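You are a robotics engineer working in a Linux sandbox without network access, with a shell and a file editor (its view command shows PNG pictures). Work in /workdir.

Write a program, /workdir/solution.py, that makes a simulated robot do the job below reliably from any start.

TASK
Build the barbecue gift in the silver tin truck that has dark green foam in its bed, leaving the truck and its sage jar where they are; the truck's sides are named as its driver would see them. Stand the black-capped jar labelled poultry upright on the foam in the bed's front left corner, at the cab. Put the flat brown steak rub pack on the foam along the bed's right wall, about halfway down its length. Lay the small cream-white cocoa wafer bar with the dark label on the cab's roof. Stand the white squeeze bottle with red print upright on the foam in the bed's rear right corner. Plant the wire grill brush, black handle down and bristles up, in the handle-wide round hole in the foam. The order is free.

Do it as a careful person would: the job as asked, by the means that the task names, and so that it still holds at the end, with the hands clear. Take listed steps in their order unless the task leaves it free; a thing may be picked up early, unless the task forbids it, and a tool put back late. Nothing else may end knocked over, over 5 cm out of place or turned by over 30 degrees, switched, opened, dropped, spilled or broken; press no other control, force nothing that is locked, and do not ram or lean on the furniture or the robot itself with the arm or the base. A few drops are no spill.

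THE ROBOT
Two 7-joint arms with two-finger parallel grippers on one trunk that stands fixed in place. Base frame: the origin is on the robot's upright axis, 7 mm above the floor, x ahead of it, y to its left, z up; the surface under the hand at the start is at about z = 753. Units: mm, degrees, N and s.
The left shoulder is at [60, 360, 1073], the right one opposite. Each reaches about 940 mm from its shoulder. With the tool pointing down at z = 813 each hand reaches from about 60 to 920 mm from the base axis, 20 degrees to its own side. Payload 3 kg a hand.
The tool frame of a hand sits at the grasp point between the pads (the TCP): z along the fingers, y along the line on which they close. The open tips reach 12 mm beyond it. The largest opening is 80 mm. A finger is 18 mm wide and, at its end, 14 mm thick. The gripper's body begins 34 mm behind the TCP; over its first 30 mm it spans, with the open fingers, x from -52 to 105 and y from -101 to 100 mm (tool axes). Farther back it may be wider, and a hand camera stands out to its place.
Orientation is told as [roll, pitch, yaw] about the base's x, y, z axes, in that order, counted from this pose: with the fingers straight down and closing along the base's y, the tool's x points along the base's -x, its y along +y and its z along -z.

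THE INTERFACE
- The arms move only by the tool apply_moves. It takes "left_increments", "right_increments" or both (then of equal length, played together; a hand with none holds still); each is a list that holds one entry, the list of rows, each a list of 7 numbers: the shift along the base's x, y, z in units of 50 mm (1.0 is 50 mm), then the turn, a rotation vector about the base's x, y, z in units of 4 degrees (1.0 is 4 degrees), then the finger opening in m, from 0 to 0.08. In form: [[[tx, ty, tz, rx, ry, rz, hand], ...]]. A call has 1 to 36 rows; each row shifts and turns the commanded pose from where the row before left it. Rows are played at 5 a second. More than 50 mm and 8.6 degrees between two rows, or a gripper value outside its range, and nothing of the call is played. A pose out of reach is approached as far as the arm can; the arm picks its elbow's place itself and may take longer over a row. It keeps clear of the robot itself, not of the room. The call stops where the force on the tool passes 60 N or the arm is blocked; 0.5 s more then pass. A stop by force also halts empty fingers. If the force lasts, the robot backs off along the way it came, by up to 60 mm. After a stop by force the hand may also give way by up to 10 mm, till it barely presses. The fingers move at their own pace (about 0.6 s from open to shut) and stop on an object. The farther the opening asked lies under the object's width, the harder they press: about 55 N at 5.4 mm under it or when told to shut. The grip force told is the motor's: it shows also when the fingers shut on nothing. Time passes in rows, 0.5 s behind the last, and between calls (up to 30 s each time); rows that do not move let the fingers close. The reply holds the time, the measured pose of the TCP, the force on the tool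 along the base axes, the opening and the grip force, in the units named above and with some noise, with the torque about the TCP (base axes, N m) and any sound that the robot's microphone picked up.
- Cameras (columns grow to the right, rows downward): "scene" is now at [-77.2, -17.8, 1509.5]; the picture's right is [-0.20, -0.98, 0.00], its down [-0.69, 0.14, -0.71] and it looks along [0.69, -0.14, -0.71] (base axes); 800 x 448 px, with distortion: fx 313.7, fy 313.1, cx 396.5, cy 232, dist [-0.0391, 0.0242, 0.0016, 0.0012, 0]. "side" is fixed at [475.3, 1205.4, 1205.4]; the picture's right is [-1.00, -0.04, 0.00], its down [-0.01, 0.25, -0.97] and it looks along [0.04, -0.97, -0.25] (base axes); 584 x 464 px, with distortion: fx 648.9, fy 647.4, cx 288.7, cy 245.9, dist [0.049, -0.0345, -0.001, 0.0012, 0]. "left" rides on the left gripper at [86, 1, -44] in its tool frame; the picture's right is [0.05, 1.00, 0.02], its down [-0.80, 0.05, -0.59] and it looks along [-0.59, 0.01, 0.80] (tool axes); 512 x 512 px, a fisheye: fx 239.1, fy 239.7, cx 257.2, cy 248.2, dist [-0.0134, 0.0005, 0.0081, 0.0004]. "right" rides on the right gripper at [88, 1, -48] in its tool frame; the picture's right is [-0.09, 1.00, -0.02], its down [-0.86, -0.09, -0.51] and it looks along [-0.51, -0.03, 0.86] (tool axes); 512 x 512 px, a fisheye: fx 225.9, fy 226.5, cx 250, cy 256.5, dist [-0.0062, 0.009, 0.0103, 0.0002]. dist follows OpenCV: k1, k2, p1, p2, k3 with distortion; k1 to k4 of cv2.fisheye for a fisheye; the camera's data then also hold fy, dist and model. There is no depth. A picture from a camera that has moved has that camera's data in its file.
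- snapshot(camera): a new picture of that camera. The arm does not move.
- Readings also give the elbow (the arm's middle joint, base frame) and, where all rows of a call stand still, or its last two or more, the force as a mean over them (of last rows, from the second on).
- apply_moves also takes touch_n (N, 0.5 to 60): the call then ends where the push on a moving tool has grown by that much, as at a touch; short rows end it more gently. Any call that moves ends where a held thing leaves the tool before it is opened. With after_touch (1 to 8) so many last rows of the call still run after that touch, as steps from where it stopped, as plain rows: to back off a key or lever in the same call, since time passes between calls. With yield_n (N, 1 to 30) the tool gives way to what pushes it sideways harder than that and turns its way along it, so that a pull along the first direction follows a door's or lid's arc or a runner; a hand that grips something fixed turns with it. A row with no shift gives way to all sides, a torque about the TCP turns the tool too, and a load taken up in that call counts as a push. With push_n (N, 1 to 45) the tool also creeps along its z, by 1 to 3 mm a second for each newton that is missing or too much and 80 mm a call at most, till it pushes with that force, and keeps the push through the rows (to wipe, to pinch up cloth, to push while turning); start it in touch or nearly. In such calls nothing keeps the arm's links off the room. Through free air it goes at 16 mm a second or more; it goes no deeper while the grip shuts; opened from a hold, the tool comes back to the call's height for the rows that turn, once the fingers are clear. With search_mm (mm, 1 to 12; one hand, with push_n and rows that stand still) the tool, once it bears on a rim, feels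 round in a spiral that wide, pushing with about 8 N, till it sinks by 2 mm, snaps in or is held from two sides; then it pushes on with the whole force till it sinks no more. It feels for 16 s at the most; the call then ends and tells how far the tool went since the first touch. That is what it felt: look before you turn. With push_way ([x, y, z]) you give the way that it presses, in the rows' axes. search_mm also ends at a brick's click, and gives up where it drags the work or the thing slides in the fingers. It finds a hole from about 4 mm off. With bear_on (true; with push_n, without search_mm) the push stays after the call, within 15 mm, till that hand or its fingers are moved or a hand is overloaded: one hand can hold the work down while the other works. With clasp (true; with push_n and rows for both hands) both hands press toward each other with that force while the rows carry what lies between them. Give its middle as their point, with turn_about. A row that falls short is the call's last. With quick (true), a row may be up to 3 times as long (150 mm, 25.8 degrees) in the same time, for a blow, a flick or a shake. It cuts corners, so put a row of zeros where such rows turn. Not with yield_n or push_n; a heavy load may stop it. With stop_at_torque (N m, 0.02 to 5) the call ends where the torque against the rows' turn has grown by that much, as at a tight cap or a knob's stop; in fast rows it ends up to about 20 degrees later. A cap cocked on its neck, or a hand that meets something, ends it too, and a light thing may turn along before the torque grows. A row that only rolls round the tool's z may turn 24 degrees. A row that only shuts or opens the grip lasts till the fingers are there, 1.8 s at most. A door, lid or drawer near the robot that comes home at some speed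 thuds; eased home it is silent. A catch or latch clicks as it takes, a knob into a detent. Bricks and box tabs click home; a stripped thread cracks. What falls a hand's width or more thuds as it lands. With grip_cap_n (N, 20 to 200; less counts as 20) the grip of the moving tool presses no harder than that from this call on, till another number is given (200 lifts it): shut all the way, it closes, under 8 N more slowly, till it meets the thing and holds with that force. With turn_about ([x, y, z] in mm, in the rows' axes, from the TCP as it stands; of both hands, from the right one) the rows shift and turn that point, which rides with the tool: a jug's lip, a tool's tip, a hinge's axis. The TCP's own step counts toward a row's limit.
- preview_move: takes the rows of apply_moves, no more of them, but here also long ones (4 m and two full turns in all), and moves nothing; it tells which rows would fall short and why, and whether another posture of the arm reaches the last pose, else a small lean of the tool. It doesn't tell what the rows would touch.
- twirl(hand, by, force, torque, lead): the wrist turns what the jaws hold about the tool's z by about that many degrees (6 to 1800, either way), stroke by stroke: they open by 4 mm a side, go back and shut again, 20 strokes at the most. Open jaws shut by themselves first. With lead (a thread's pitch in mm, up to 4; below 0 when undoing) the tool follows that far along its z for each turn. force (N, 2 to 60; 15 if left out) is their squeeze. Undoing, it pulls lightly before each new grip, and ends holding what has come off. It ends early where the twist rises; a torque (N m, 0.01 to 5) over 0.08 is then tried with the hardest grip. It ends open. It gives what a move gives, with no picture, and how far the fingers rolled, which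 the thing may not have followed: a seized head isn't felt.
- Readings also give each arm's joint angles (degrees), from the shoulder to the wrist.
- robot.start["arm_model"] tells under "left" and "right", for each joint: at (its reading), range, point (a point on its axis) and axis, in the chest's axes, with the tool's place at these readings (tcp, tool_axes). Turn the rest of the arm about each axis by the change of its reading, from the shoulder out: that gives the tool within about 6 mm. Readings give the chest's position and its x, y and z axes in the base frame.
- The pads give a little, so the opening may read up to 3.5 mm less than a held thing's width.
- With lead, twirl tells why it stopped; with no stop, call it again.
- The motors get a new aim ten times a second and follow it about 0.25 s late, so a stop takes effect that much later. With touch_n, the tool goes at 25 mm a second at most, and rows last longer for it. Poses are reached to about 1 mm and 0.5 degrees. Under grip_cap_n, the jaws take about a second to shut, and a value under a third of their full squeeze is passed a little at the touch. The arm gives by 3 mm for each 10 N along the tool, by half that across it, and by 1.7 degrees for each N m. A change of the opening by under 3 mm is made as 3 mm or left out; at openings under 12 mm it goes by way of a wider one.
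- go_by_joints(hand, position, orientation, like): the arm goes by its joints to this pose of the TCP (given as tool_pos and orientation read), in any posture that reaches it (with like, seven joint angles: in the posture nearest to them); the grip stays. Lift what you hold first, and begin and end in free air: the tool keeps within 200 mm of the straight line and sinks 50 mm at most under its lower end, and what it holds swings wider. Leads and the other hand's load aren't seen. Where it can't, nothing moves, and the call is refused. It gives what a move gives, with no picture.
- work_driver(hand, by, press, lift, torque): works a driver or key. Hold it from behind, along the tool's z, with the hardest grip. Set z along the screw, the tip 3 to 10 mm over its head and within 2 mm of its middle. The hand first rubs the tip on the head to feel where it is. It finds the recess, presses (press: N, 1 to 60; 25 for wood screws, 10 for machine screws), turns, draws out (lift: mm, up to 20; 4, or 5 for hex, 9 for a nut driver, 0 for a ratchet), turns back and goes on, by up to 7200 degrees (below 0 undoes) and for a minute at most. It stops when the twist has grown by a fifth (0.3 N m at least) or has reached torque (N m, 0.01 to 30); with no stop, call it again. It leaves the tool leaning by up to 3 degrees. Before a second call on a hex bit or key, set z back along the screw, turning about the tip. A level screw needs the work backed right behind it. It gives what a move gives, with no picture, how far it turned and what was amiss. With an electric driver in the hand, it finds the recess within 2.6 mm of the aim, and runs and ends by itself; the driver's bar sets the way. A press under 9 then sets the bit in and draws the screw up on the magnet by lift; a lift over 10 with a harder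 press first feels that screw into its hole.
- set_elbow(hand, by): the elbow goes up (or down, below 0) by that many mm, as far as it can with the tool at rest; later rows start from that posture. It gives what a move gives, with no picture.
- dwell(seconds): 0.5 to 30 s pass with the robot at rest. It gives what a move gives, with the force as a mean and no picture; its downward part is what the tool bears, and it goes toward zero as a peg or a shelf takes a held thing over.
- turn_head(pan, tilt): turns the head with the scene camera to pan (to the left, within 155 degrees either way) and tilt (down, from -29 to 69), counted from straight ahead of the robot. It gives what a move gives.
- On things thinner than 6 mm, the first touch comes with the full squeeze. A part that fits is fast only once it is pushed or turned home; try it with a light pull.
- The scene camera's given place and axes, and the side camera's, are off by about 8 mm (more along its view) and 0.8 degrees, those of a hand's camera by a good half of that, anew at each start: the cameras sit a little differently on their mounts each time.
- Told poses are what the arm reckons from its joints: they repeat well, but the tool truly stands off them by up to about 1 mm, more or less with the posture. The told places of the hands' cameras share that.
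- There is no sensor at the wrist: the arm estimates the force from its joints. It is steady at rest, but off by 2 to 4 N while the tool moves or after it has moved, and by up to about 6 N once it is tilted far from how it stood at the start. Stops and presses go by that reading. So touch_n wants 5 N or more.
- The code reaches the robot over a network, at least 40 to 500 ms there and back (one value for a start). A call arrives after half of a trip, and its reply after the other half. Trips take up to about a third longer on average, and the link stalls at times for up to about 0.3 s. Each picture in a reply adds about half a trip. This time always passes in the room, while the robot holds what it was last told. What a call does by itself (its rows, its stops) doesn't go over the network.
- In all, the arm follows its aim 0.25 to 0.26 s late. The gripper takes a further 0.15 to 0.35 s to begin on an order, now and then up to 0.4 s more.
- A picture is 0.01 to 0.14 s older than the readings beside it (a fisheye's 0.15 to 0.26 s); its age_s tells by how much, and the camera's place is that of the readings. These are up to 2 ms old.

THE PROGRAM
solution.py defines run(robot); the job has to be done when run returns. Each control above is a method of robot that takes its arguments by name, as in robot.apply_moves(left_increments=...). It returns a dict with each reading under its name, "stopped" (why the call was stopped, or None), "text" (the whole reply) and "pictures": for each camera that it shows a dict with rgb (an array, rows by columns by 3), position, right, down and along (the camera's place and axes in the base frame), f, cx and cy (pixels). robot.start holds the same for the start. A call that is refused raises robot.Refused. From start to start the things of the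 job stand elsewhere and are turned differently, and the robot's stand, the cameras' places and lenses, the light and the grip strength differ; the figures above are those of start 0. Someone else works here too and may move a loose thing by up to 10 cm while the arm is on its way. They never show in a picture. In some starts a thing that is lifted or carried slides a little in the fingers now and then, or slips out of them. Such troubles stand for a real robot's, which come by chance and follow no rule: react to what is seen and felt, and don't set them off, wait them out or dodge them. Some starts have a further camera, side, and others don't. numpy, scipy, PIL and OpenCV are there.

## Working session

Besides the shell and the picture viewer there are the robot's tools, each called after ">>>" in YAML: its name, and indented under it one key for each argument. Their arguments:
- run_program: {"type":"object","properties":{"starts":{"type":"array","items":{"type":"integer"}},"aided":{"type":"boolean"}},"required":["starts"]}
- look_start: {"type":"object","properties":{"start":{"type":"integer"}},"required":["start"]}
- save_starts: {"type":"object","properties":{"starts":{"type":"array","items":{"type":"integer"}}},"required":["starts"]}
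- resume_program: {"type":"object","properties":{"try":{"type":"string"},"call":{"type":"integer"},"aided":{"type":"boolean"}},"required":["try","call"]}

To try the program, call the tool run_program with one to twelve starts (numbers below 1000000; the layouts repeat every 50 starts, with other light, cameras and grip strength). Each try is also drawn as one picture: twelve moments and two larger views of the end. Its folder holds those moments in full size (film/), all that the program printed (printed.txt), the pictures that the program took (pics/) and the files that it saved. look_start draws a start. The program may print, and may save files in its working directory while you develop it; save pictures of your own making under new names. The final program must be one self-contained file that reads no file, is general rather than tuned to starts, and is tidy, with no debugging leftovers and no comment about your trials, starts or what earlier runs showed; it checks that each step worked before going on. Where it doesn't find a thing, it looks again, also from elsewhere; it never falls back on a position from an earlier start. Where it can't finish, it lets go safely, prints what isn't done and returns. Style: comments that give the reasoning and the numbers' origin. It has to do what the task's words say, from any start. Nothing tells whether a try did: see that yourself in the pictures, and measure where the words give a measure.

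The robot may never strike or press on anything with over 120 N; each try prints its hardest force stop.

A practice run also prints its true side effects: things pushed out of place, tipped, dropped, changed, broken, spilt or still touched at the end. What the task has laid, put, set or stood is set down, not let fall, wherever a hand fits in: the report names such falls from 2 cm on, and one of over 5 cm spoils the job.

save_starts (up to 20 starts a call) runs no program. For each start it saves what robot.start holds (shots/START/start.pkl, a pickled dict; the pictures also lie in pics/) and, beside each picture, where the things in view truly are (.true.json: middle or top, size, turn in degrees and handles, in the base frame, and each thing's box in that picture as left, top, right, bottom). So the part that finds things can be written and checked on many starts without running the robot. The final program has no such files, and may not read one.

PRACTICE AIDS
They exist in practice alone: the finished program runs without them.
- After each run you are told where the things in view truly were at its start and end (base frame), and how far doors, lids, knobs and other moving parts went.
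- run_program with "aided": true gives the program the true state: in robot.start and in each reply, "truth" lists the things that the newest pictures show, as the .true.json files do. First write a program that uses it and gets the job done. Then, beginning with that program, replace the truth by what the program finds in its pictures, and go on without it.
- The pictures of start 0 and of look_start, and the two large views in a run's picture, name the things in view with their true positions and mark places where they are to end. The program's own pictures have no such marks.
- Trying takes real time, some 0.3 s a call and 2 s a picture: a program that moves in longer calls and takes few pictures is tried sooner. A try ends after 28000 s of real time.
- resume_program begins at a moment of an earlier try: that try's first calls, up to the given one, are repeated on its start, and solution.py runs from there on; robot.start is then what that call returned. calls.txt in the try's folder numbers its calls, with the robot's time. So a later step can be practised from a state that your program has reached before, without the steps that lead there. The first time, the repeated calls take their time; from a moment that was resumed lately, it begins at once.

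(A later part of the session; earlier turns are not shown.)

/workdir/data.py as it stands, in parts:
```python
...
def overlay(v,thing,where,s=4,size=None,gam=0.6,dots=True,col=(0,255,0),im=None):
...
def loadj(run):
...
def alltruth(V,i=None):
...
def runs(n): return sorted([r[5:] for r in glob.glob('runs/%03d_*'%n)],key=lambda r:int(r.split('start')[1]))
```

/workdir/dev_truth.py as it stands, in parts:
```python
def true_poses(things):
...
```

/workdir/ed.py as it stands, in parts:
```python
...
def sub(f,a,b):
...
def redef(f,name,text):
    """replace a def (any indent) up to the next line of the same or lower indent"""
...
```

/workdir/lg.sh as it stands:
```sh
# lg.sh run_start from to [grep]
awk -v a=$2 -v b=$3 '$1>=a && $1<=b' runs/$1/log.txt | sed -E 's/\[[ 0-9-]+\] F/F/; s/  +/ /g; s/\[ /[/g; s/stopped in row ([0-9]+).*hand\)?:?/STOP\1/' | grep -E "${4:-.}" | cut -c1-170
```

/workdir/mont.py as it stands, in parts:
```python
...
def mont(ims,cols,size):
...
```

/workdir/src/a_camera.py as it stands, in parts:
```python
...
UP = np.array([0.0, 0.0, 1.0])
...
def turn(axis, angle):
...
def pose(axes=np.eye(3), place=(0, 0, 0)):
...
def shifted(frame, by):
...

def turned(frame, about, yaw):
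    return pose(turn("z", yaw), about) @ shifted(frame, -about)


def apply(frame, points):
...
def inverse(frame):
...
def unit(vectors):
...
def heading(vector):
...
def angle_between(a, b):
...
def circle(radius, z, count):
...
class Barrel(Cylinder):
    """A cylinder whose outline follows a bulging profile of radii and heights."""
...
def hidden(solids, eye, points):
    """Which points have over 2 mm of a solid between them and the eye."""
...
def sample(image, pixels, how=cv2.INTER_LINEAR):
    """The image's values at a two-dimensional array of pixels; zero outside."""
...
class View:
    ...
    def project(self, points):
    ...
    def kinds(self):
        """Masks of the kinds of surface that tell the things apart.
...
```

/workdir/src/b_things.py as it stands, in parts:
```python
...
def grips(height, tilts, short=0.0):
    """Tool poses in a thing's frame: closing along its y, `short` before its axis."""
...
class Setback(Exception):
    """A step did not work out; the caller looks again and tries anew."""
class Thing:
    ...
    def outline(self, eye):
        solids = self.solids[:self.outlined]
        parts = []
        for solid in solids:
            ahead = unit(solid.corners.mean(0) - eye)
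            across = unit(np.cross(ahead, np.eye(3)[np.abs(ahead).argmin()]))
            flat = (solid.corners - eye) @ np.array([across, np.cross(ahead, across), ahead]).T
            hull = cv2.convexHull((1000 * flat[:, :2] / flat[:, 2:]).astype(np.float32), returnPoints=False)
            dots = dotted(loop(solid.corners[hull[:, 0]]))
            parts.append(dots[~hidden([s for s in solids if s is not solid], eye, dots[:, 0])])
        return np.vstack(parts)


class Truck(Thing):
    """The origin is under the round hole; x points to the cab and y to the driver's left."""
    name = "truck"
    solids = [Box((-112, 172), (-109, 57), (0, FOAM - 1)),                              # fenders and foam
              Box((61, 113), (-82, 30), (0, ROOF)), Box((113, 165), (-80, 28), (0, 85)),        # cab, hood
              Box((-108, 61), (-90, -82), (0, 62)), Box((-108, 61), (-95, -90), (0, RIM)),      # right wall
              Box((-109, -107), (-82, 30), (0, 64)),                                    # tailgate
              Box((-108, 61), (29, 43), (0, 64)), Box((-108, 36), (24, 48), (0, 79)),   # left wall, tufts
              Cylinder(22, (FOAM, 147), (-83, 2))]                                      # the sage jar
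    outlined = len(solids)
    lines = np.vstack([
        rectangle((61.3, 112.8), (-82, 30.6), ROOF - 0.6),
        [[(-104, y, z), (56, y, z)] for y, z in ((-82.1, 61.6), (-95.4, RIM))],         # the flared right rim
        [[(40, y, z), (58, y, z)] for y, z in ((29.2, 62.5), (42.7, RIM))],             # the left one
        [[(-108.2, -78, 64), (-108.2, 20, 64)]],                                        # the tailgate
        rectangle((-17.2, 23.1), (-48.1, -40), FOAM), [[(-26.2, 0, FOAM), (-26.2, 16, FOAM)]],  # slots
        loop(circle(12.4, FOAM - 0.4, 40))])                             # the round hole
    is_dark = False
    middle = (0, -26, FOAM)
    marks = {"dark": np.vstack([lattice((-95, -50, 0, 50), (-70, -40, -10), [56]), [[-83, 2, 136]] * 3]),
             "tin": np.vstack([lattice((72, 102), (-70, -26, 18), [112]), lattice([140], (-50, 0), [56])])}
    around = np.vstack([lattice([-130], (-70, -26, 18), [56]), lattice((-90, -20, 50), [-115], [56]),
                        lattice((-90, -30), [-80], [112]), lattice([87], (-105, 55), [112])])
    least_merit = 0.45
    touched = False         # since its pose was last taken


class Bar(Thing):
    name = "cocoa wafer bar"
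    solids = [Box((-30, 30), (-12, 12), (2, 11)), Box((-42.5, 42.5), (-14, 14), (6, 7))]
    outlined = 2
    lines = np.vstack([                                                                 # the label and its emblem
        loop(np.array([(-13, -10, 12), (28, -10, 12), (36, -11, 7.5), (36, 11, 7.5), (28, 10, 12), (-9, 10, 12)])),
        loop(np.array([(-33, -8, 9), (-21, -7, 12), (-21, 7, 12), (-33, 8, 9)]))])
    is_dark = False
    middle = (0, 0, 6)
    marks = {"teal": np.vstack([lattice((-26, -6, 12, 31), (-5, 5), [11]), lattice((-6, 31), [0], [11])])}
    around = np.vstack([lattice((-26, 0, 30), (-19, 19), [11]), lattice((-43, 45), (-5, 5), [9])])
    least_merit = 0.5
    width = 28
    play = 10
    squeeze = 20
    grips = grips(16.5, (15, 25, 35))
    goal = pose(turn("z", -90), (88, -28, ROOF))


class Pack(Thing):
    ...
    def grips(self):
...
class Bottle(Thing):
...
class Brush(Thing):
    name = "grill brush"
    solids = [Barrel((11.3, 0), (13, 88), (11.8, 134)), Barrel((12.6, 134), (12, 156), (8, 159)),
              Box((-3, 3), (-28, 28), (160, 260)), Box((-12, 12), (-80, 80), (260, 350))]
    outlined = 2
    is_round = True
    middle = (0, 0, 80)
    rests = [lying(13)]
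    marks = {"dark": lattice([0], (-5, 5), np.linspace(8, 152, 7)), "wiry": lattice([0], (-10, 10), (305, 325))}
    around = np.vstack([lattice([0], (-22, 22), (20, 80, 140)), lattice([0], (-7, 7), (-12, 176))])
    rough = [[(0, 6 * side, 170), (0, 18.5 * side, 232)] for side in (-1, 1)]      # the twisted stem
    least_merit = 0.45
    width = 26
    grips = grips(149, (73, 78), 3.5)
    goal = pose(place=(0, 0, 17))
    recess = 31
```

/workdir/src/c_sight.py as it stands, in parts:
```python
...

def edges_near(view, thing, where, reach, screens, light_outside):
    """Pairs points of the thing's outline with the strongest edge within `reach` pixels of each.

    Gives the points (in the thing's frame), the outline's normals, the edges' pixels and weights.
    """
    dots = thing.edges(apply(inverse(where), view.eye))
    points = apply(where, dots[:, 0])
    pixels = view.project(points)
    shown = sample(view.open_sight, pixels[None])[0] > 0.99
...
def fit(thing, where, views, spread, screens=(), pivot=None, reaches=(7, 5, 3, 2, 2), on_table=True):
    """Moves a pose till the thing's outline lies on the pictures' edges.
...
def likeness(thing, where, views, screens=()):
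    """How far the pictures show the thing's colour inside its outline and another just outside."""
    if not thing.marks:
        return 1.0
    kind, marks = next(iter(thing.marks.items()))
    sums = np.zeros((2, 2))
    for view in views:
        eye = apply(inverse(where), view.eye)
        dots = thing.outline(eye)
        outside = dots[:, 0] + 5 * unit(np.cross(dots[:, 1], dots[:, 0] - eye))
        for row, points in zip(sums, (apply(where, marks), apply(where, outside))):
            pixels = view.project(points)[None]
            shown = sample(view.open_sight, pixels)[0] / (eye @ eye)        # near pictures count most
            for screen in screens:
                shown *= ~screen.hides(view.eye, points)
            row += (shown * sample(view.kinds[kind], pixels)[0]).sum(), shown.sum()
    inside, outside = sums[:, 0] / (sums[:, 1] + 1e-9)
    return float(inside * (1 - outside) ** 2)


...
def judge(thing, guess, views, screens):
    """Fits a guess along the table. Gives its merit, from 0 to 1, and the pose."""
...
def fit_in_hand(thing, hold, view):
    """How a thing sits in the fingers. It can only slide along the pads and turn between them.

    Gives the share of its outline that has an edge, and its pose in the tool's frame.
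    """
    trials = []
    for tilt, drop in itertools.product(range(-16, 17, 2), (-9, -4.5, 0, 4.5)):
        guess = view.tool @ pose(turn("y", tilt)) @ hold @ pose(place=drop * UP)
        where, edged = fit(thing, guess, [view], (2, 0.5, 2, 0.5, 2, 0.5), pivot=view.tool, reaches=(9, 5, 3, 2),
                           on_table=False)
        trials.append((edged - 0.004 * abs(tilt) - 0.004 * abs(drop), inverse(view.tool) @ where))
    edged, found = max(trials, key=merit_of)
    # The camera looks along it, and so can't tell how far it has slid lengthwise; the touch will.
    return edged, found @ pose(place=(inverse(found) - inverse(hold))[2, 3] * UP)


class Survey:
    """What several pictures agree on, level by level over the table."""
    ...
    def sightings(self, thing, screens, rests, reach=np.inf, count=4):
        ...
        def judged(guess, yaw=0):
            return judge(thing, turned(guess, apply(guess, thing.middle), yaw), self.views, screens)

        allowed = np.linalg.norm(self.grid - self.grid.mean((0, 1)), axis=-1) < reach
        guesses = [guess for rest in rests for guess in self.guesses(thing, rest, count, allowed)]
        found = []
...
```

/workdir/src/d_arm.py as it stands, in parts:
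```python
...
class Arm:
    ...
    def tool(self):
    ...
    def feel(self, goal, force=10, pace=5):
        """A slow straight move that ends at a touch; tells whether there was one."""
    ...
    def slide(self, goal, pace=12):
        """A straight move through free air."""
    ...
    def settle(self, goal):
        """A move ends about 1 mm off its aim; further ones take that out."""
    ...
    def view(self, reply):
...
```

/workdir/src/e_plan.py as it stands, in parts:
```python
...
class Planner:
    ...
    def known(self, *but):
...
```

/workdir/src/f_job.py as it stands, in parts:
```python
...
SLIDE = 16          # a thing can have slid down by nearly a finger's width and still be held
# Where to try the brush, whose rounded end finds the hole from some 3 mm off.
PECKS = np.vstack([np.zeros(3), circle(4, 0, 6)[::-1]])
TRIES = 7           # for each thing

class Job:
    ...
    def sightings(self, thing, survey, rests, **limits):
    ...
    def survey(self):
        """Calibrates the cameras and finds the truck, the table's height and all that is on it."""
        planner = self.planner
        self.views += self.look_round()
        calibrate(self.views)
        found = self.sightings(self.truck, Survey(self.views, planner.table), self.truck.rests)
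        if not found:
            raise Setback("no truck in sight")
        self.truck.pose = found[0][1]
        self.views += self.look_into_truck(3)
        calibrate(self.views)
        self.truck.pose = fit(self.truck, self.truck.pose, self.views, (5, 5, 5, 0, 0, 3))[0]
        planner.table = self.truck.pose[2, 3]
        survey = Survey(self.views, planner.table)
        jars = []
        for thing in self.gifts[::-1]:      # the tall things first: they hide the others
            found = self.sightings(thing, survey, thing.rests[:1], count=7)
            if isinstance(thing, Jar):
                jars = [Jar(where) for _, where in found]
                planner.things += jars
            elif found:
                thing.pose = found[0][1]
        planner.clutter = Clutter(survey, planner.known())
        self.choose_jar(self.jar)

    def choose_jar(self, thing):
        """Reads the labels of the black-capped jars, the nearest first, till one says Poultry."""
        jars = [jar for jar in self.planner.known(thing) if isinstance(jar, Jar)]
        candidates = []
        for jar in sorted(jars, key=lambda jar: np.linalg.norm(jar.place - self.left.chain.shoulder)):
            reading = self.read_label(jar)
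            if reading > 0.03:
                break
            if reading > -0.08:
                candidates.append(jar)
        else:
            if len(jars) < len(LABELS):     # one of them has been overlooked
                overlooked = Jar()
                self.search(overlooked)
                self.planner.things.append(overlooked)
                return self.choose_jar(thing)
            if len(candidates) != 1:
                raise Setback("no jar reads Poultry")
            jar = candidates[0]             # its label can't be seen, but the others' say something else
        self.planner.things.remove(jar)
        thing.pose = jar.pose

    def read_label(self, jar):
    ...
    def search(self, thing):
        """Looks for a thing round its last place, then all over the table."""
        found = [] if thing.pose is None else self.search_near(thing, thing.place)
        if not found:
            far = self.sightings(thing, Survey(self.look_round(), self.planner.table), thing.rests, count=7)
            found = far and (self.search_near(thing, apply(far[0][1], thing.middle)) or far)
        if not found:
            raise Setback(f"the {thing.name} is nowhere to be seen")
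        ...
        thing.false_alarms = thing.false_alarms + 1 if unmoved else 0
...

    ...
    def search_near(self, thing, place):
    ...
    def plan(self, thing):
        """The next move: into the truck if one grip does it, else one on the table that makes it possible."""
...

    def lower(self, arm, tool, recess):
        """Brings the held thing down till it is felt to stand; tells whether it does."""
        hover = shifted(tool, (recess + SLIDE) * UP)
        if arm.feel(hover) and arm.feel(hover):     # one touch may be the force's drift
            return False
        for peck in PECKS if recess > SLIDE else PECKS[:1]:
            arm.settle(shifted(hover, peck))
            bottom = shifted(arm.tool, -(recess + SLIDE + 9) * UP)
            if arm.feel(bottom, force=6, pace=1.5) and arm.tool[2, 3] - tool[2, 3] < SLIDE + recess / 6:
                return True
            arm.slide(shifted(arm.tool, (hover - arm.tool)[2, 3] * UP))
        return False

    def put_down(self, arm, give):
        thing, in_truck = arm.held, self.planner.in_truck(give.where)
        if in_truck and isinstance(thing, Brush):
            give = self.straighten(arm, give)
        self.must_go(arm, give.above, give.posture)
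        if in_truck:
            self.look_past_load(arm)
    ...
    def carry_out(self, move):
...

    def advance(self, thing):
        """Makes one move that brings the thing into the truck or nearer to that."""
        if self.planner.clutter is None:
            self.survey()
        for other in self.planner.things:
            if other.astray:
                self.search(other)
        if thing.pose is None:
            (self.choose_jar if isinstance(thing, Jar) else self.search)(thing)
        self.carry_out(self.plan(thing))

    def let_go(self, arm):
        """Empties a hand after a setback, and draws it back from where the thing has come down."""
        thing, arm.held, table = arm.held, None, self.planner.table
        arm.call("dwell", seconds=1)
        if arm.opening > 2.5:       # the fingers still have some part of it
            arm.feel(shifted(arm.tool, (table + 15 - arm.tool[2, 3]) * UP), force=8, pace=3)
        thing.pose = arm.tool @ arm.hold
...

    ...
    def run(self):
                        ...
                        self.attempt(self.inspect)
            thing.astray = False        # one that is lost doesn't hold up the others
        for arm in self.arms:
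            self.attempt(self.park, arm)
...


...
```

View /workdir/v/a.png

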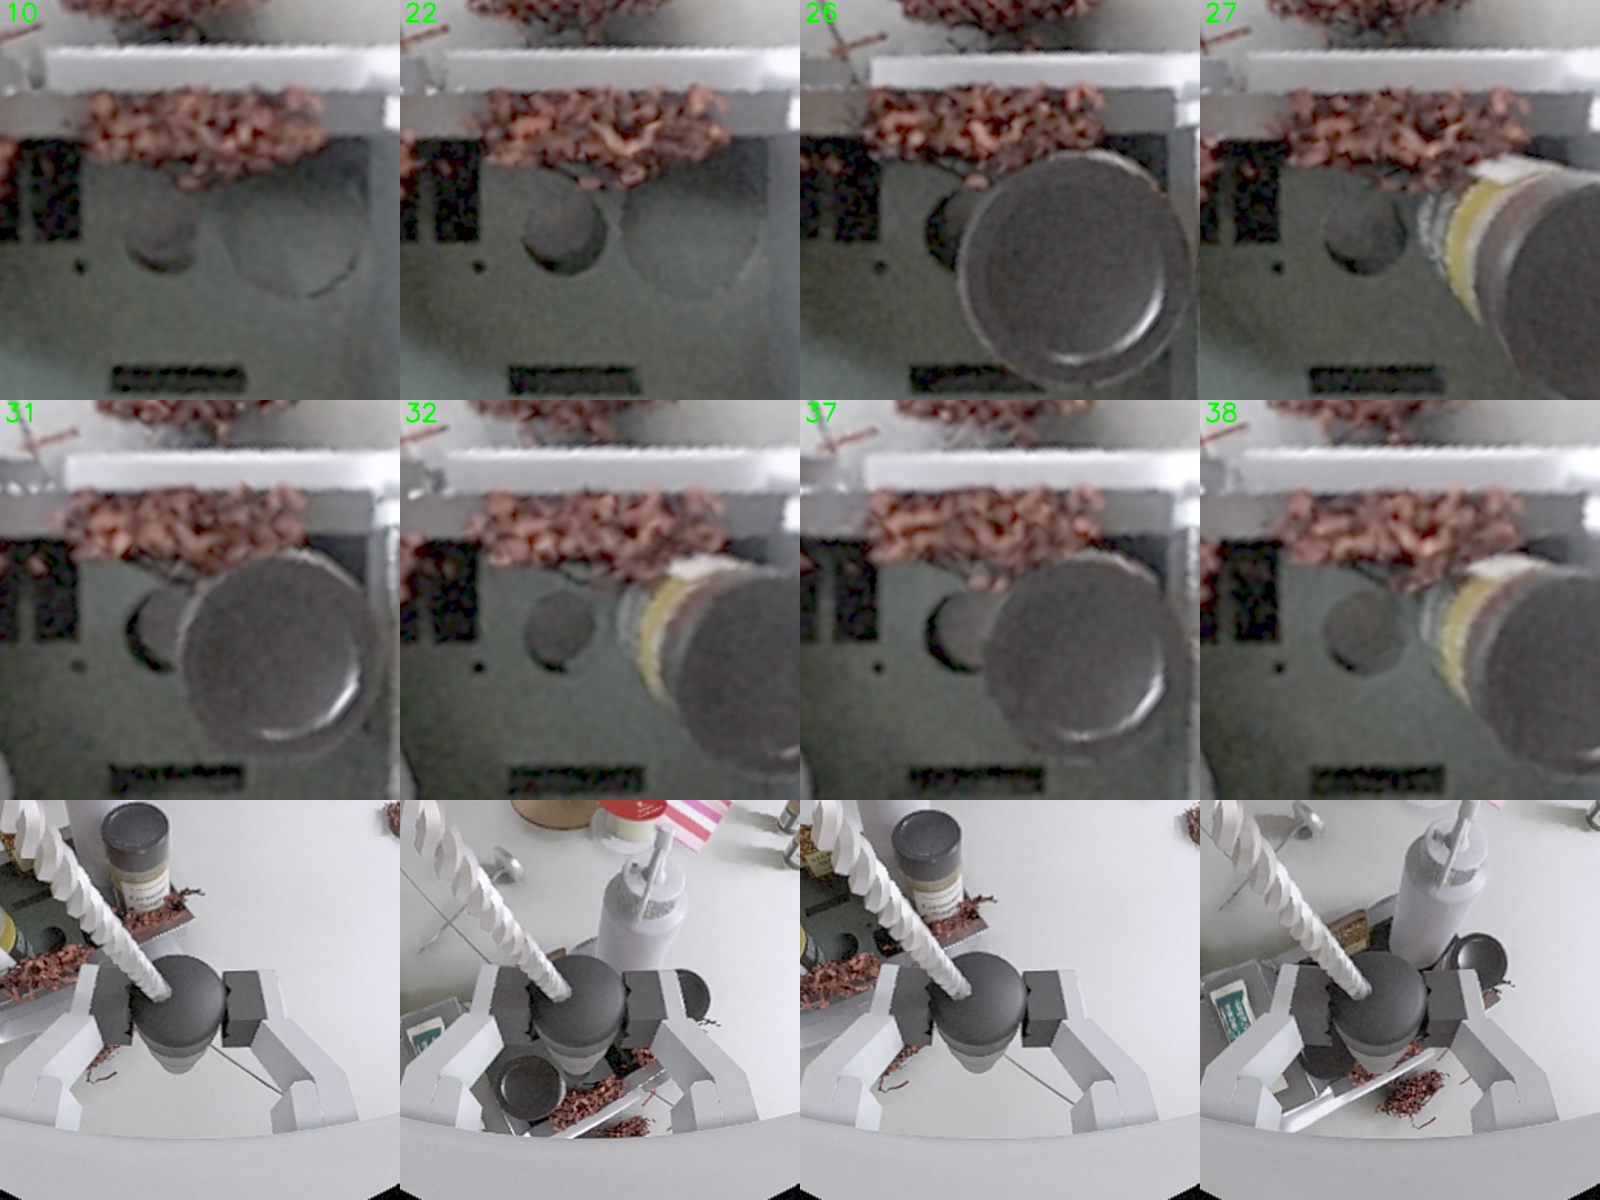

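```bash
cd /workdir && cat > t23.py <<'EOF'
from data import *
ims=[]
for r in sum([runs(int(a)) for a in sys.argv[1:]],[]):
    V,M=loadj(r); I=[i for i,v in enumerate(V) if v.tag=='look_past_load grill brush']
    for a,b in zip(I[::2],I[1::2]):
        v=V[b]; P=true_poses(list(alltruth(V,b).values())); est=V[b].extra['poses'][0][1]
        H=pose(turn('z',heading(v.tool[:3,2])),v.tool[:3,3]); f=lambda p:apply(inverse(H),p)[:2].round(1)
        c=[t for t in V[a].truth if t['name']=='grill brush'][0]['centre']
        e,h=fit_in_hand(Brush(),V[a].hold,V[a])
        print(r,a,'az %d tilt %.1f'%(heading(v.tool[:3,2])-heading(est[:3,0]),angle_between(v.tool[:3,2],-UP)),'truehole',f(P['truck'][:3,3]),'esthole',f(est[:3,3]),'priorfoot',f((v.tool@V[a].hold)[:3,3]),'fitfoot',f((v.tool@h)[:3,3]),'%.2f'%e,'centre in prior',apply(inverse(V[a].tool@V[a].hold),c).round(1),'in fit',apply(inverse(V[a].tool@h),c).round(1))
        ims.append(overlay(V[a],Brush(),V[a].tool@h,380,gam=0.8))
cv2.imwrite('v/a.png',mont(ims,5,380))
EOF
python3 t23.py 14
```

```text
014_start0 35 az -120 tilt 73.2 truehole [ 3.  -1.4] esthole [ 1.2 -0.3] priorfoot [ 3.5 -0.1] fitfoot [ 1.  -0.7] 1.00 centre in prior [ -0.2  26.3 174.7] in fit [  1.7  26.2 174.8]
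014_start1 50 az -119 tilt 73.3 truehole [ 1.1 -0.7] esthole [ 1.1 -0.5] priorfoot [3.9 1. ] fitfoot [ 0.9 -1.2] 0.94 centre in prior [  0.   25.5 174. ] in fit [  2.1  26.7 174.2]
014_start2 35 az -119 tilt 73.7 truehole [2.2 0. ] esthole [ 2.1 -0.5] priorfoot [5.2 1. ] fitfoot [ 1.8 -0.6] 0.96 centre in prior [ -0.   26.2 173.5] in fit [  1.7  26.7 173.7]
014_start2 41 az -119 tilt 73.9 truehole [ 1.6 -0.6] esthole [ 1.7 -1. ] priorfoot [5.3 1.3] fitfoot [ 1.7 -0.7] 0.96 centre in prior [  0.4  25.8 173.5] in fit [  2.1  26.4 173.7]
014_start2 47 az -119 tilt 73.6 truehole [ 1.8 -0.5] esthole [ 1.9 -1.1] priorfoot [4.9 0.1] fitfoot [ 1.7 -1.2] 0.95 centre in prior [  0.2  26.7 172.6] in fit [  1.7  27.2 172.8]
014_start2 53 az -120 tilt 64.6 truehole [ 4.1 -0. ] esthole [ 4.2 -0.6] priorfoot [-17.7  -0.4] fitfoot [ 4.1 -1. ] 0.97 centre in prior [  0.4  27.  173.7] in fit [  3.9  27.8 172.7]
014_start2 68 az -120 tilt 73.9 truehole [ 1.8 -0.7] esthole [ 1.6 -1.2] priorfoot [5.2 0.1] fitfoot [ 1.6 -0.8] 0.92 centre in prior [  0.   27.1 172.8] in fit [  2.   27.1 173. ]
014_start5 45 az -120 tilt 73.1 truehole [-0.   0.6] esthole [0.2 0.2] priorfoot [3.2 1.1] fitfoot [ 0.5 -0.3] 0.95 centre in prior [ -0.3  26.9 174.1] in fit [  1.8  27.3 174.2]
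014_start18 37 az -119 tilt 73.2 truehole [ 1.9 -0.2] esthole [ 0.6 -1.5] priorfoot [4.3 1. ] fitfoot [ 0.7 -0.7] 0.98 centre in prior [ -0.8  26.8 174.7] in fit [  1.9  27.3 175. ]
014_start54 37 az -120 tilt 73.4 truehole [ 2.  -0.4] esthole [ 1.2 -0.5] priorfoot [4.1 0.6] fitfoot [ 0.8 -0.8] 0.99 centre in prior [ -0.1  26.1 173.2] in fit [  1.7  27.1 173.3]
```

View /workdir/v/a.png

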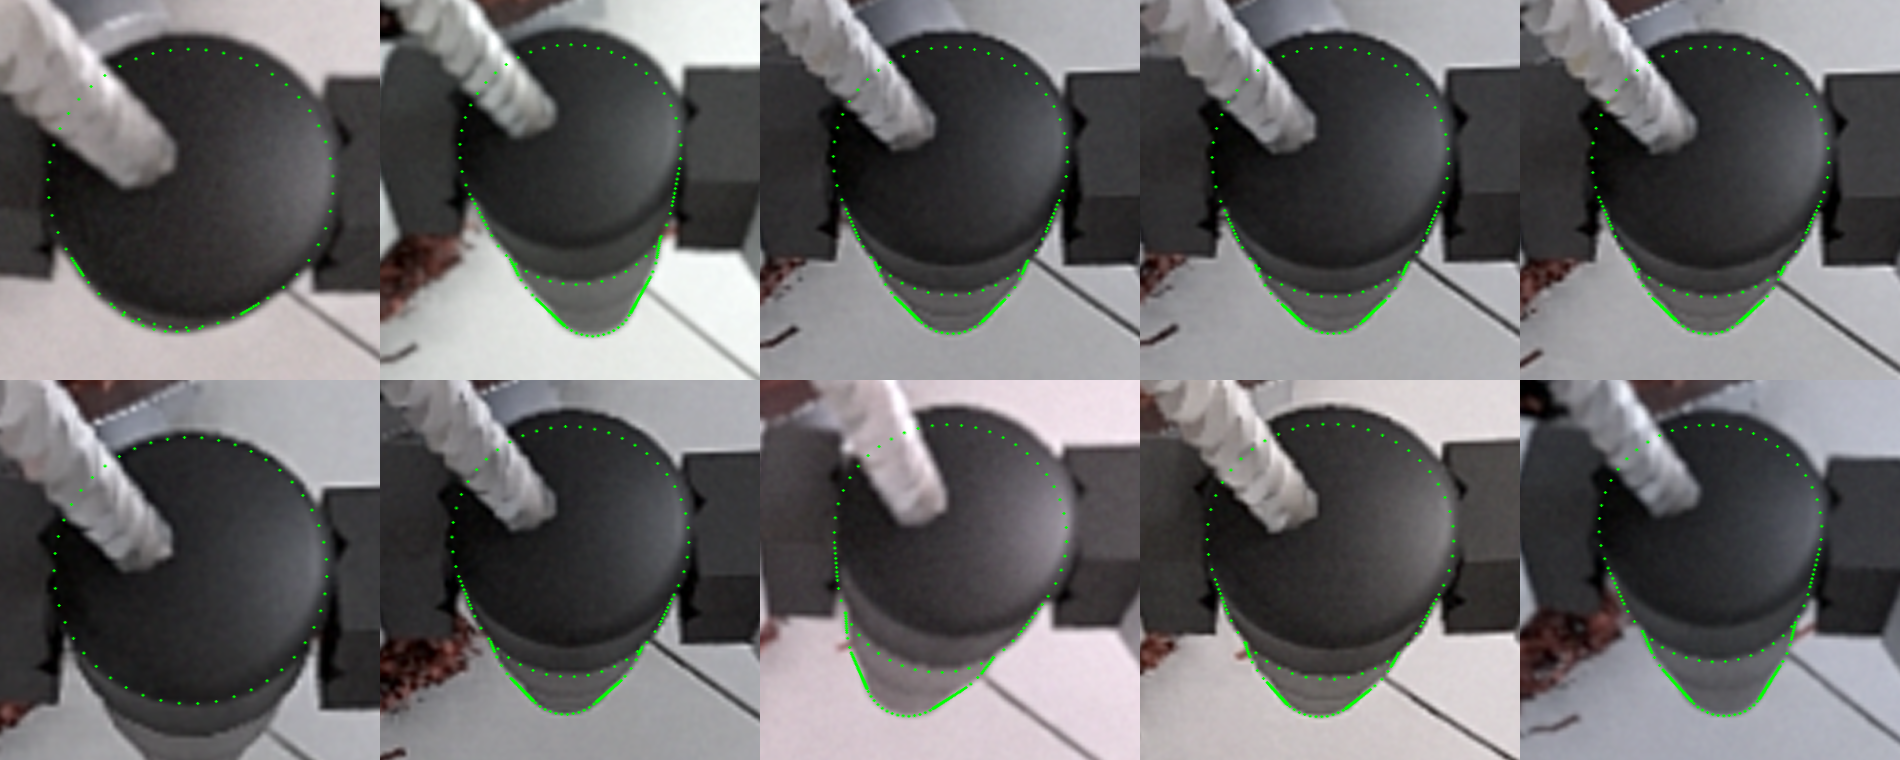

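```bash
cd /workdir && python3 - <<'EOF'
from ed import *
sub(C,'''        trials.append((edged - 0.004 * abs(tilt) - 0.004 * abs(drop), inverse(view.tool) @ where))
''','''        eye = apply(inverse(where), view.eye)
        around = thing.halo(eye)
        pixels = view.project(apply(where, around[~hidden(thing.solids[:2], eye, 3 * around - 2 * eye)]))[None]
        bare = sample(view.kinds["table"], pixels).sum() / (sample(view.open_sight, pixels).sum() + 20)
        trials.append((edged * np.sqrt(bare), inverse(view.tool) @ where))
''')
sub(C,'''        dots = thing.outline(eye)
        outside = dots[:, 0] + 5 * unit(np.cross(dots[:, 1], dots[:, 0] - eye))
        for row, points in zip(sums, (apply(where, marks), apply(where, outside))):''','''        for row, points in zip(sums, (apply(where, marks), apply(where, thing.halo(eye)))):''')
sub(B,'''        return np.vstack(parts)
''','''        return np.vstack(parts)

    def halo(self, eye):
        """Points 5 mm outside its outline."""
        dots = self.outline(eye)
        return dots[:, 0] + 5 * unit(np.cross(dots[:, 1], dots[:, 0] - eye))
''')
EOF
cat > t24.py <<'EOF'
from data import *
D=[]
for r in runs(14):
    V,M=loadj(r); I=[i for i,v in enumerate(V) if v.tag=='look_past_load grill brush']; D.append(V[I[0]])
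for top in (((12.6,134),(12,156),(8,159)),((12.8,134),(12.8,156),(9,159)),((13,134),(13,157),(10,160)),((12.8,134),(12.6,158),(9,161))):
    b=Brush(); b.solids=[b.solids[0],Barrel(*top)]; o=[]
    for v in D:
        c=[t for t in v.truth if t['name']=='grill brush'][0]['centre']
        w,e=fit(b,v.tool@v.hold,[v],(4,.5,4,.5,2,.5),pivot=v.tool,reaches=(9,5,3,2,2),on_table=False)
        o.append([e,*apply(inverse(w),c),*(inverse(v.tool@v.hold)@w)[:3,3]])
    print(top,np.mean(o,0).round(2),np.std(o,0).round(2))
EOF
python3 t24.py
```

```text
((12.6, 134), (12, 156), (8, 159)) [  0.92   1.13  26.91 170.77  -2.99  -1.42   3.4 ] [0.11 1.73 0.4  3.78 0.35 0.47 3.42]
((12.8, 134), (12.8, 156), (9, 159)) [  0.9    0.75  26.88 173.66  -3.02  -1.47   0.54] [0.12 1.29 0.44 2.87 0.22 0.51 2.49]
((13, 134), (13, 157), (10, 160)) [  0.95   0.88  26.84 174.94  -3.07  -1.54  -0.73] [0.02 0.11 0.46 0.62 0.3  0.52 0.31]
((12.8, 134), (12.6, 158), (9, 161)) [  0.91   0.76  26.85 175.13  -2.94  -1.44  -0.93] [0.1  1.02 0.44 2.33 0.23 0.49 1.97]
```

```bash
cd /workdir && python3 - <<'EOF'
from ed import *
sub(B,"Barrel((12.6, 134), (12, 156), (8, 159))","Barrel((13, 134), (13, 157), (10, 160))")
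sub(B,"    grips = grips(149, (73, 78), 3.5)","    grips = grips(149, (80, 85, 76), 3)       # with less tilt its upper end would hide its foot from the camera")
EOF
python3 t23.py 14 | cut -c1-14,28-135; grep -h "sightings squeeze" runs/01[0-4]_*/log.txt | cut -c34-220 | sed 's/\.0//g'; cat > t25.py <<'EOF'
from data import *
V,M=loadj('014_start1'); ims=[]
for p in ([63,474,765],[517,-230,765]):
    L=sorted(V[:12],key=lambda v:-edges_near(v,Bottle(),pose(place=p),2,(),False)[4].sum())[:6]
    ims+=[overlay(v,Bottle(),pose(place=p),300,gam=0.8,dots=p[0]<100) for v in L]
cv2.imwrite('v/a.png',mont(ims,6,300))
EOF
python3 t25.py
```

```text
014_start0 35 73.2 truehole [ 3.  -1.4] esthole [ 1.2 -0.3] priorfoot [ 3.5 -0.1] fitfoot [-0.5 -0.5] 0.79 centre in prior
014_start1 50 73.3 truehole [ 1.1 -0.7] esthole [ 1.1 -0.5] priorfoot [3.9 1. ] fitfoot [ 1.  -1.1] 0.85 centre in prior [
014_start2 35 73.7 truehole [2.2 0. ] esthole [ 2.1 -0.5] priorfoot [5.2 1. ] fitfoot [ 1.8 -0.7] 0.88 centre in prior [ -
014_start2 41 73.9 truehole [ 1.6 -0.6] esthole [ 1.7 -1. ] priorfoot [5.3 1.3] fitfoot [ 1.7 -0.8] 0.88 centre in prior [
014_start2 47 73.6 truehole [ 1.8 -0.5] esthole [ 1.9 -1.1] priorfoot [4.9 0.1] fitfoot [ 1.7 -1.3] 0.85 centre in prior [
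014_start2 53 64.6 truehole [ 4.1 -0. ] esthole [ 4.2 -0.6] priorfoot [-17.7  -0.4] fitfoot [-20.8  -2.3] 0.88 centre in p
014_start2 68 73.9 truehole [ 1.8 -0.7] esthole [ 1.6 -1.2] priorfoot [5.2 0.1] fitfoot [ 1.6 -1. ] 0.86 centre in prior [
014_start5 45 73.1 truehole [-0.   0.6] esthole [0.2 0.2] priorfoot [3.2 1.1] fitfoot [ 0.6 -0.6] 0.89 centre in prior [ -
014_start18 37 73.2 truehole [ 1.9 -0.2] esthole [ 0.6 -1.5] priorfoot [4.3 1. ] fitfoot [ 0.8 -0.9] 0.87 centre in prior 
014_start54 37 73.4 truehole [ 2.  -0.4] esthole [ 1.2 -0.5] priorfoot [4.1 0.6] fitfoot [ 1.1 -0.7] 0.85 centre in prior 
 12 [(0.72, [692, -151, 833]), (0.47, [80, 466, 833]), (0.38, [264, 660, 833]), (0.29, [641, -132, 833])]
 1 [(0.7, [691, -150, 833])]
 1 [(0.44, [687, -219, 833])]
 12 [(0.69, [517, -230, 845]), (0.66, [98, 515, 845]), (0.65, [73, 465, 845]), (0.56, [69, 547, 845]), (0.56, [116, 424, 845])]
 12 [(0.75, [597, -109, 835]), (0.38, [194, 737, 835]), (0.34, [207, 686, 835]), (0.34, [237, 624, 835]), (0.3, [662, -518, 835])]
 1 [(0.39, [493, -73, 835])]
 1 [(0.32, [624, -137, 835])]
 12 [(0.7, [550, -129, 838]), (0.67, [58, 545, 838]), (0.46, [51, -482, 838]), (0.39, [142, -550, 838]), (0.35, [67, -329, 838]), (0.29, [199, 576, 838
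 1 [(0.31, [541, -126, 838])]
 1 [(0.34, [552, -126, 838])]
 12 [(0.69, [692, -151, 832]), (0.39, [262, 666, 832])]
 12 [(0.69, [66, 471, 845]), (0.67, [517, -230, 845]), (0.66, [99, 514, 845]), (0.58, [117, 423, 845]), (0.46, [149, 466, 845])]
 12 [(0.74, [597, -109, 835]), (0.41, [190, 743, 835]), (0.35, [237, 624, 835]), (0.29, [198, 704, 835])]
 12 [(0.65, [574, -211, 838]), (0.56, [242, 650, 838]), (0.42, [212, 718, 838]), (0.31, [331, -389, 838])]
 12 [(0.67, [550, -128, 838]), (0.34, [109, -294, 838]), (0.33, [621, -249, 838])]
 12 [(0.71, [514, -204, 841]), (0.34, [182, -493, 841]), (0.34, [58, -325, 841]), (0.31, [131, -352, 841]), (0.29, [483, -251, 841])]
 12 [(0.72, [692, -150, 832]), (0.47, [77, 466, 832])]
 12 [(0.67, [63, 474, 845]), (0.66, [517, -230, 845]), (0.57, [103, 437, 845]), (0.55, [99, 513, 845]), (0.52, [141, 395, 845]), (0.5, [69, 545, 845])]
 2 [(0.48, [-101, 578, 791]), (0.44, [-51, 472, 791]), (0.43, [-17, 578, 791]), (0.33, [144, 558, 791])]
 7 [(0.61, [1099, 651, 845]), (0.54, [628, -246, 791]), (0.47, [177, -308, 791]), (0.47, [193, 591, 791]), (0.45, [634, 274, 791]), (0.44, [176, -404, 79
 12 [(0.65, [587, -170, 835]), (0.44, [210, 606, 835]), (0.44, [222, 695, 835])]
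 12 [(0.76, [597, -109, 836]), (0.49, [193, 738, 836]), (0.37, [211, 679, 836]), (0.34, [240, 618, 836])]
 12 [(0.65, [574, -211, 837]), (0.58, [215, 679, 837]), (0.51, [241, 627, 837]), (0.44, [215, 721, 837]), (0.37, [332, -431, 837]), (0.31, [331, -389, 83
 12 [(0.69, [513, -204, 841]), (0.4, [162, -548, 841]), (0.35, [182, -494, 841]), (0.33, [94, -645, 841]), (0.33, [131, -352, 841]), (0.3, [67, -331, 841
```

View /workdir/v/a.png

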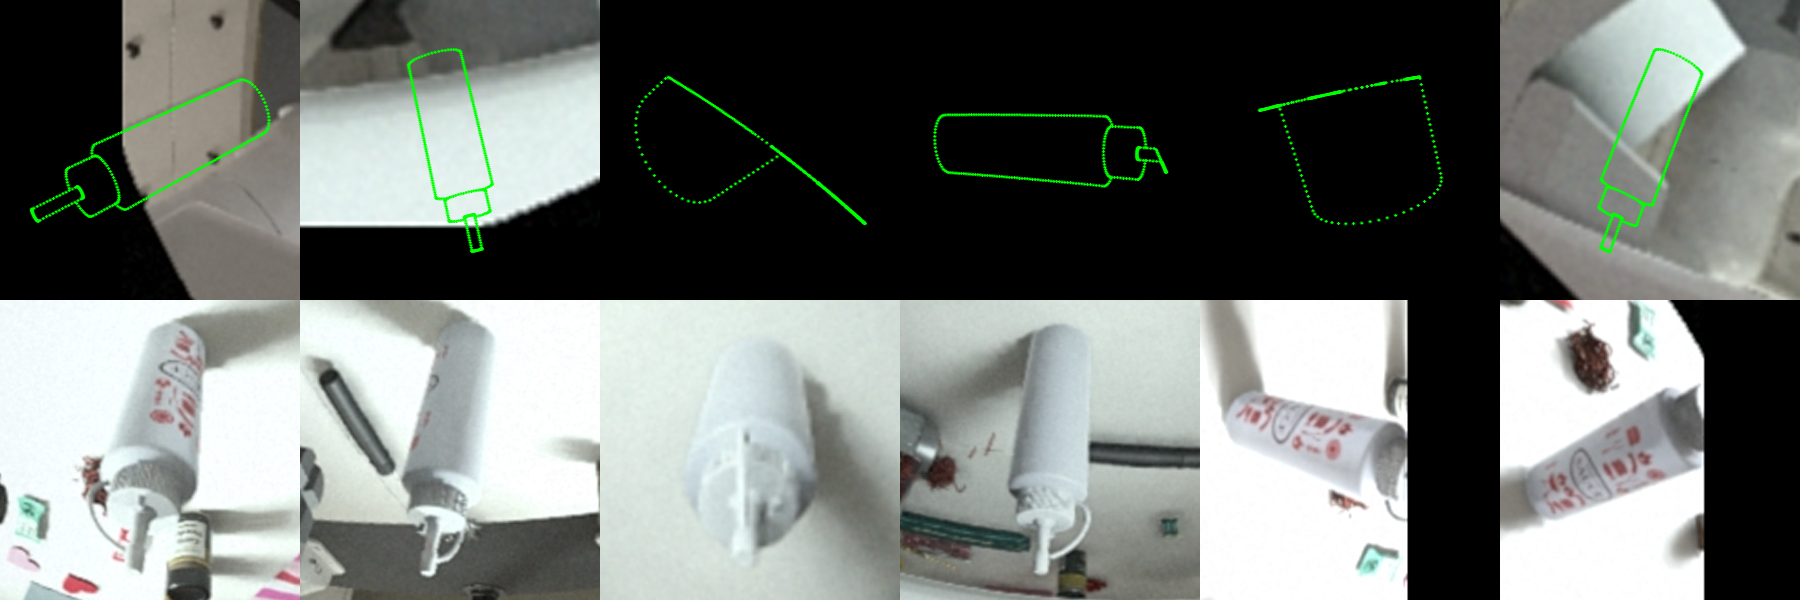

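```bash
cd /workdir && cat > e5.py <<'EOF'
from ed import *
sub(C,'''            return judge(thing, turned(guess, apply(guess, thing.middle), yaw), self.views, screens)

        allowed = np.linalg.norm(self.grid - self.grid.mean((0, 1)), axis=-1) < reach
''','''            merit, where = judge(thing, turned(guess, apply(guess, thing.middle), yaw), self.views, screens)
            # A few glimpses may match by chance.
            seen = sum(sample(view.open_sight, view.project(apply(where, skin))[None]).mean() for view in self.views)
            return merit * min(1, seen / min(3, 0.7 * len(self.views))), where

        skin = thing.skin()
        allowed = np.linalg.norm(self.grid - self.grid.mean((0, 1)), axis=-1) < reach
        allowed &= (self.grid[..., 0] > NEAREST) & (np.linalg.norm(self.grid[..., :2], axis=-1) < FARTHEST)
''')
sub(C,'''def edges_near(''','''NEAREST, FARTHEST = 200, 1050       # what is nearer lies beside the trunk, what is farther is out of reach


def edges_near(''')
sub(F,'''            found = far and (self.search_near(thing, apply(far[0][1], thing.middle)) or far)
''','''            found = next(filter(None, (self.search_near(thing, apply(where, thing.middle)) for _, where in far[:3])), [])
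''')
sub(F,'''# Where to try the brush, whose rounded end finds the hole from some 3 mm off.
PECKS = np.vstack([np.zeros(3), circle(4, 0, 6)[::-1]])
''','''# Where to try the brush, whose rounded end finds the hole from some 1.5 mm off.
PECKS = np.vstack([np.zeros(3), circle(2.3, 0, 6), circle(4.4, 0, 11)])
''')
redef(F,'lower','''
    def lower(self, arm, tool, recess):
        """Brings the held thing down till it is felt to stand; tells whether it does."""
        hover = shifted(tool, (recess + SLIDE) * UP)
        if arm.feel(hover) and arm.feel(hover):     # one touch may be the force's drift
            return False
        # 6 N is the least that the arm feels for sure; it takes more to slip over the hole's edge.
        pecks, force = (PECKS, 14) if recess > SLIDE else (PECKS[:1], 6)
        for peck in pecks:
            arm.settle(shifted(hover, peck))
            if not arm.feel(shifted(tool, peck + (arm.tool - shifted(hover, peck))[:3, 3] - 9 * UP), force, pace=1.5):
                return False
            height = arm.tool[2, 3] - tool[2, 3]
            if height < SLIDE + recess / 6:
                return True
            hover = shifted(tool, (height + 6) * UP)
            arm.slide(shifted(arm.tool, 6 * UP))
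        return False
''')
EOF
python3 e5.py; cat > t26.py <<'EOF'
from data import *
for r in sys.argv[1:]:
    V,M=loadj(r); V=V[:12]; P=true_poses(list(alltruth(V).values())); S=Survey(V,P['truck'][2,3]); sc=[Truck(P['truck'])]; s=r
    for t in (Brush(),Bottle(),Pack(),Bar()):
        t.least_merit*=0.6; f=S.sightings(t,sc,t.rests[:1],count=7); d=[np.linalg.norm(apply(w-P[t.name],t.middle)) for m,w in f]
        s+=' | %s %.2f/%.2f'%(t.name[-4:],max([m for (m,w),e in zip(f,d) if e<10]+[0]),max([m for (m,w),e in zip(f,d) if e>10]+[0])); t.pose=P[t.name]; sc.append(t)
    print(s,flush=True)
EOF
export OMP_NUM_THREADS=1; python3 t26.py 014_start0 014_start1 014_start2 014_start5 & python3 t26.py 014_start54 014_start18 010_start3 009_start8 008_start19; wait
```

```text
014_start54 | rush 0.64/0.00 | ttle 0.70/0.31 | pack 0.58/0.00 |  bar 0.79/0.38
014_start0 | rush 0.67/0.00 | ttle 0.72/0.00 | pack 0.60/0.00 |  bar 0.75/0.34
014_start18 | rush 0.58/0.00 | ttle 0.68/0.00 | pack 0.53/0.00 |  bar 0.79/0.32
014_start1 | rush 0.59/0.00 | ttle 0.66/0.00 | pack 0.48/0.00 |  bar 0.70/0.35
010_start3 | rush 0.66/0.00 | ttle 0.69/0.32 | pack 0.65/0.00 |  bar 0.78/0.00
014_start2 | rush 0.56/0.00 | ttle 0.76/0.30 | pack 0.67/0.00 |  bar 0.75/0.36
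009_start8 | rush 0.53/0.00 | ttle 0.72/0.36 | pack 0.53/0.00 |  bar 0.71/0.33
014_start5 | rush 0.57/0.00 | ttle 0.67/0.00 | pack 0.62/0.00 |  bar 0.67/0.00
008_start19 | rush 0.53/0.00 | ttle 0.72/0.00 | pack 0.54/0.00 |  bar 0.56/0.38
```

```bash
cd /workdir && cat > e6.py <<'EOF'
from ed import *
sub(A,'''def turned(frame''','''def at_height(frame, z):
    return shifted(frame, (z - frame[2, 3]) * UP)


def turned(frame''')
sub(F,"shifted(tool, peck + (arm.tool - shifted(hover, peck))[:3, 3] - 9 * UP)","at_height(arm.tool, tool[2, 3] - 9)")
sub(F,"shifted(arm.tool, (table + 15 - arm.tool[2, 3]) * UP)","at_height(arm.tool, table + 15)")
sub(B,"    least_merit = 0.45\n    width = 26","    least_merit = 0.4\n    width = 26")
sub(B,"    least_merit = 0.5\n","    least_merit = 0.47\n")
sub(F,'''        if not found:
            raise Setback(f"the {thing.name} is nowhere to be seen")
''','''        if not found:
            if thing is not self.truck:
                thing.pose, thing.astray = None, False
            raise Setback(f"the {thing.name} is nowhere to be seen")
''')
sub(F,'''            elif found:
                thing.pose = found[0][1]
''','''            elif found:
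                thing.pose = found[0][1]
            else:
                thing.astray = True
''')
sub(F,'''        self.choose_jar(self.jar)
''','')
sub(F,'''            thing.astray = False        # one that is lost doesn't hold up the others
''','')
redef(F,'advance','''
    def advance(self, thing):
        """Makes one move that brings the thing into the truck or nearer to that."""
        is_first = self.planner.clutter is None
        if is_first:
            self.survey()
        for other in self.planner.things:
            if other.astray:
                self.search(other)
        if self.jar.pose is None and (is_first or thing is self.jar):
            self.choose_jar()
        if thing.pose is None:
            self.search(thing)
        self.carry_out(self.plan(thing))
''')
sub(F,"def choose_jar(self, thing):","def choose_jar(self):")
sub(F,"jars = [jar for jar in self.planner.known(thing) if isinstance(jar, Jar)]","jars = [jar for jar in self.planner.known() if isinstance(jar, Jar)]")
sub(F,"return self.choose_jar(thing)","return self.choose_jar()")
sub(F,"        thing.pose = jar.pose\n","        self.jar.pose = jar.pose\n")
EOF
python3 e6.py; for s in 1 2 5; do sh lg.sh 014_start$s 0 1000 | grep -B3 "SETBACK.*slipped" | cut -c1-130; done; sh lg.sh 014_start5 130 190 'TRUE|SETB|sight|follow|look'; sh lg.sh 014_start2 830 910 'TRUE|SETB|sight|follow'
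```

```text
 165.5 . l fingers [353.9 145.9 781. ] F [-0.8 0.9 1.1] o 27.6 16.7 
 167.4 . l slide [353.7 145.9 826.2] F [0. 2.1 -2.1] o 27.6 17.0 inhand [-2.6 0.4 9.9] tilt 0
 169.9 . l swing [363.3 147.1 885. ] F [-2.6 0.7 1.2] o 20.4 0.0 stopped (left hand): the held inhand [-29.3 -1.1 110.2] tilt 0
 169.9 SETBACK the cocoa wafer bar slipped out of the fingers
--
 549.7 . l feel [364.7 -64.3 780.6] F [-0.1 -0.6 1.9] o 61.9 0.0 
 552.0 . l fingers [364.6 -64.3 780.6] F [-1.1 0.5 -0.2] o 25.0 56.8 
 553.9 . l slide [364.4 -64. 825.8] F [-2.7 -0.6 0.5] o 0.0 39.1 STOP5 [33.8 -30. 39.6] tilt 91
 553.9 SETBACK the grill brush slipped out of the fingers
 835.2 . l fingers [404.4 -25.2 772.1] F [0.3 -3.5 -2.3] o 25.0 32.7 
 836.8 . l slide [405. -25.4 817.4] F [1.5 -2.1 -0.9] o 25.0 33.2 inhand [24.2 -26.6 -2.9] tilt 91
 839.0 . l swing [472.3 -62.1 850.3] F [-0.5 -1.3 -2.5] o 0.0 24.3 stopped (left hand): the held inhand [28.2 -21.6 81.7] tilt 91
 839.0 SETBACK the grill brush slipped out of the fingers
 443.0 . l fingers [432. 8. 774.6] F [-0.4 -0.7 0.6] o 25.1 30.0 
 444.8 . l slide [432.8 8.4 819.6] F [-0.6 -0.3 -1.7] o 25.1 30.1 inhand [25.7 -26.4 -4.1] tilt 91
 446.9 . l swing [488.5 21.8 856.3] F [-0.3 -0.7 -0.7] o 0.0 17.5 stopped (left hand): the held inhand [30.4 -20.5 85.5] tilt 91
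 446.9 SETBACK the grill brush slipped out of the fingers
 131.5 look 12 read_label cocoa wafer bar
 131.5 follow poultry jar None err [-0.6 0.2 -0.9] yaw 44.0
 143.2 look 13 pick_up cocoa wafer bar
 143.2 follow cocoa wafer bar None err [0.6 -0.4 -0.4] yaw -0.3
 145.3 TRUE MOVE cocoa candy bar [27. 23. 0.] tilt 0
 146.5 TRUE MOVE cocoa candy bar [40. 34. 0.] tilt 0
 146.5 look 14 pick_up cocoa wafer bar
 146.5 SETBACK the cocoa wafer bar isn't where it was
 151.3 look 15 search_near cocoa wafer bar
 157.2 look 16 search_near cocoa wafer bar
 166.0 look 17 search_near cocoa wafer bar
 166.0 sightings cocoa wafer bar 3 [(0.83, [614.0, 422.0, 763.0])]
 172.0 look 18 pick_up cocoa wafer bar
 172.0 follow cocoa wafer bar None err [0.4 -0.4 -0.4] yaw -0.9
 175.3 look 19 pick_up cocoa wafer bar
 175.3 follow cocoa wafer bar None err [0.8 -0.4 -0.4] yaw -0.3
 839.0 SETBACK the grill brush slipped out of the fingers
 862.9 sightings grill brush 3 [(0.51, [549.0, -25.0, 769.0])]
 871.9 SETBACK the grill brush isn't where it was
 891.5 sightings grill brush 3 [(0.77, [539.0, -30.0, 769.0])]
 900.4 follow grill brush None err [-1.3 0.5 0.6] yaw -0.2
 903.4 follow grill brush None err [-1.4 0. 0.6] yaw -0.5
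```

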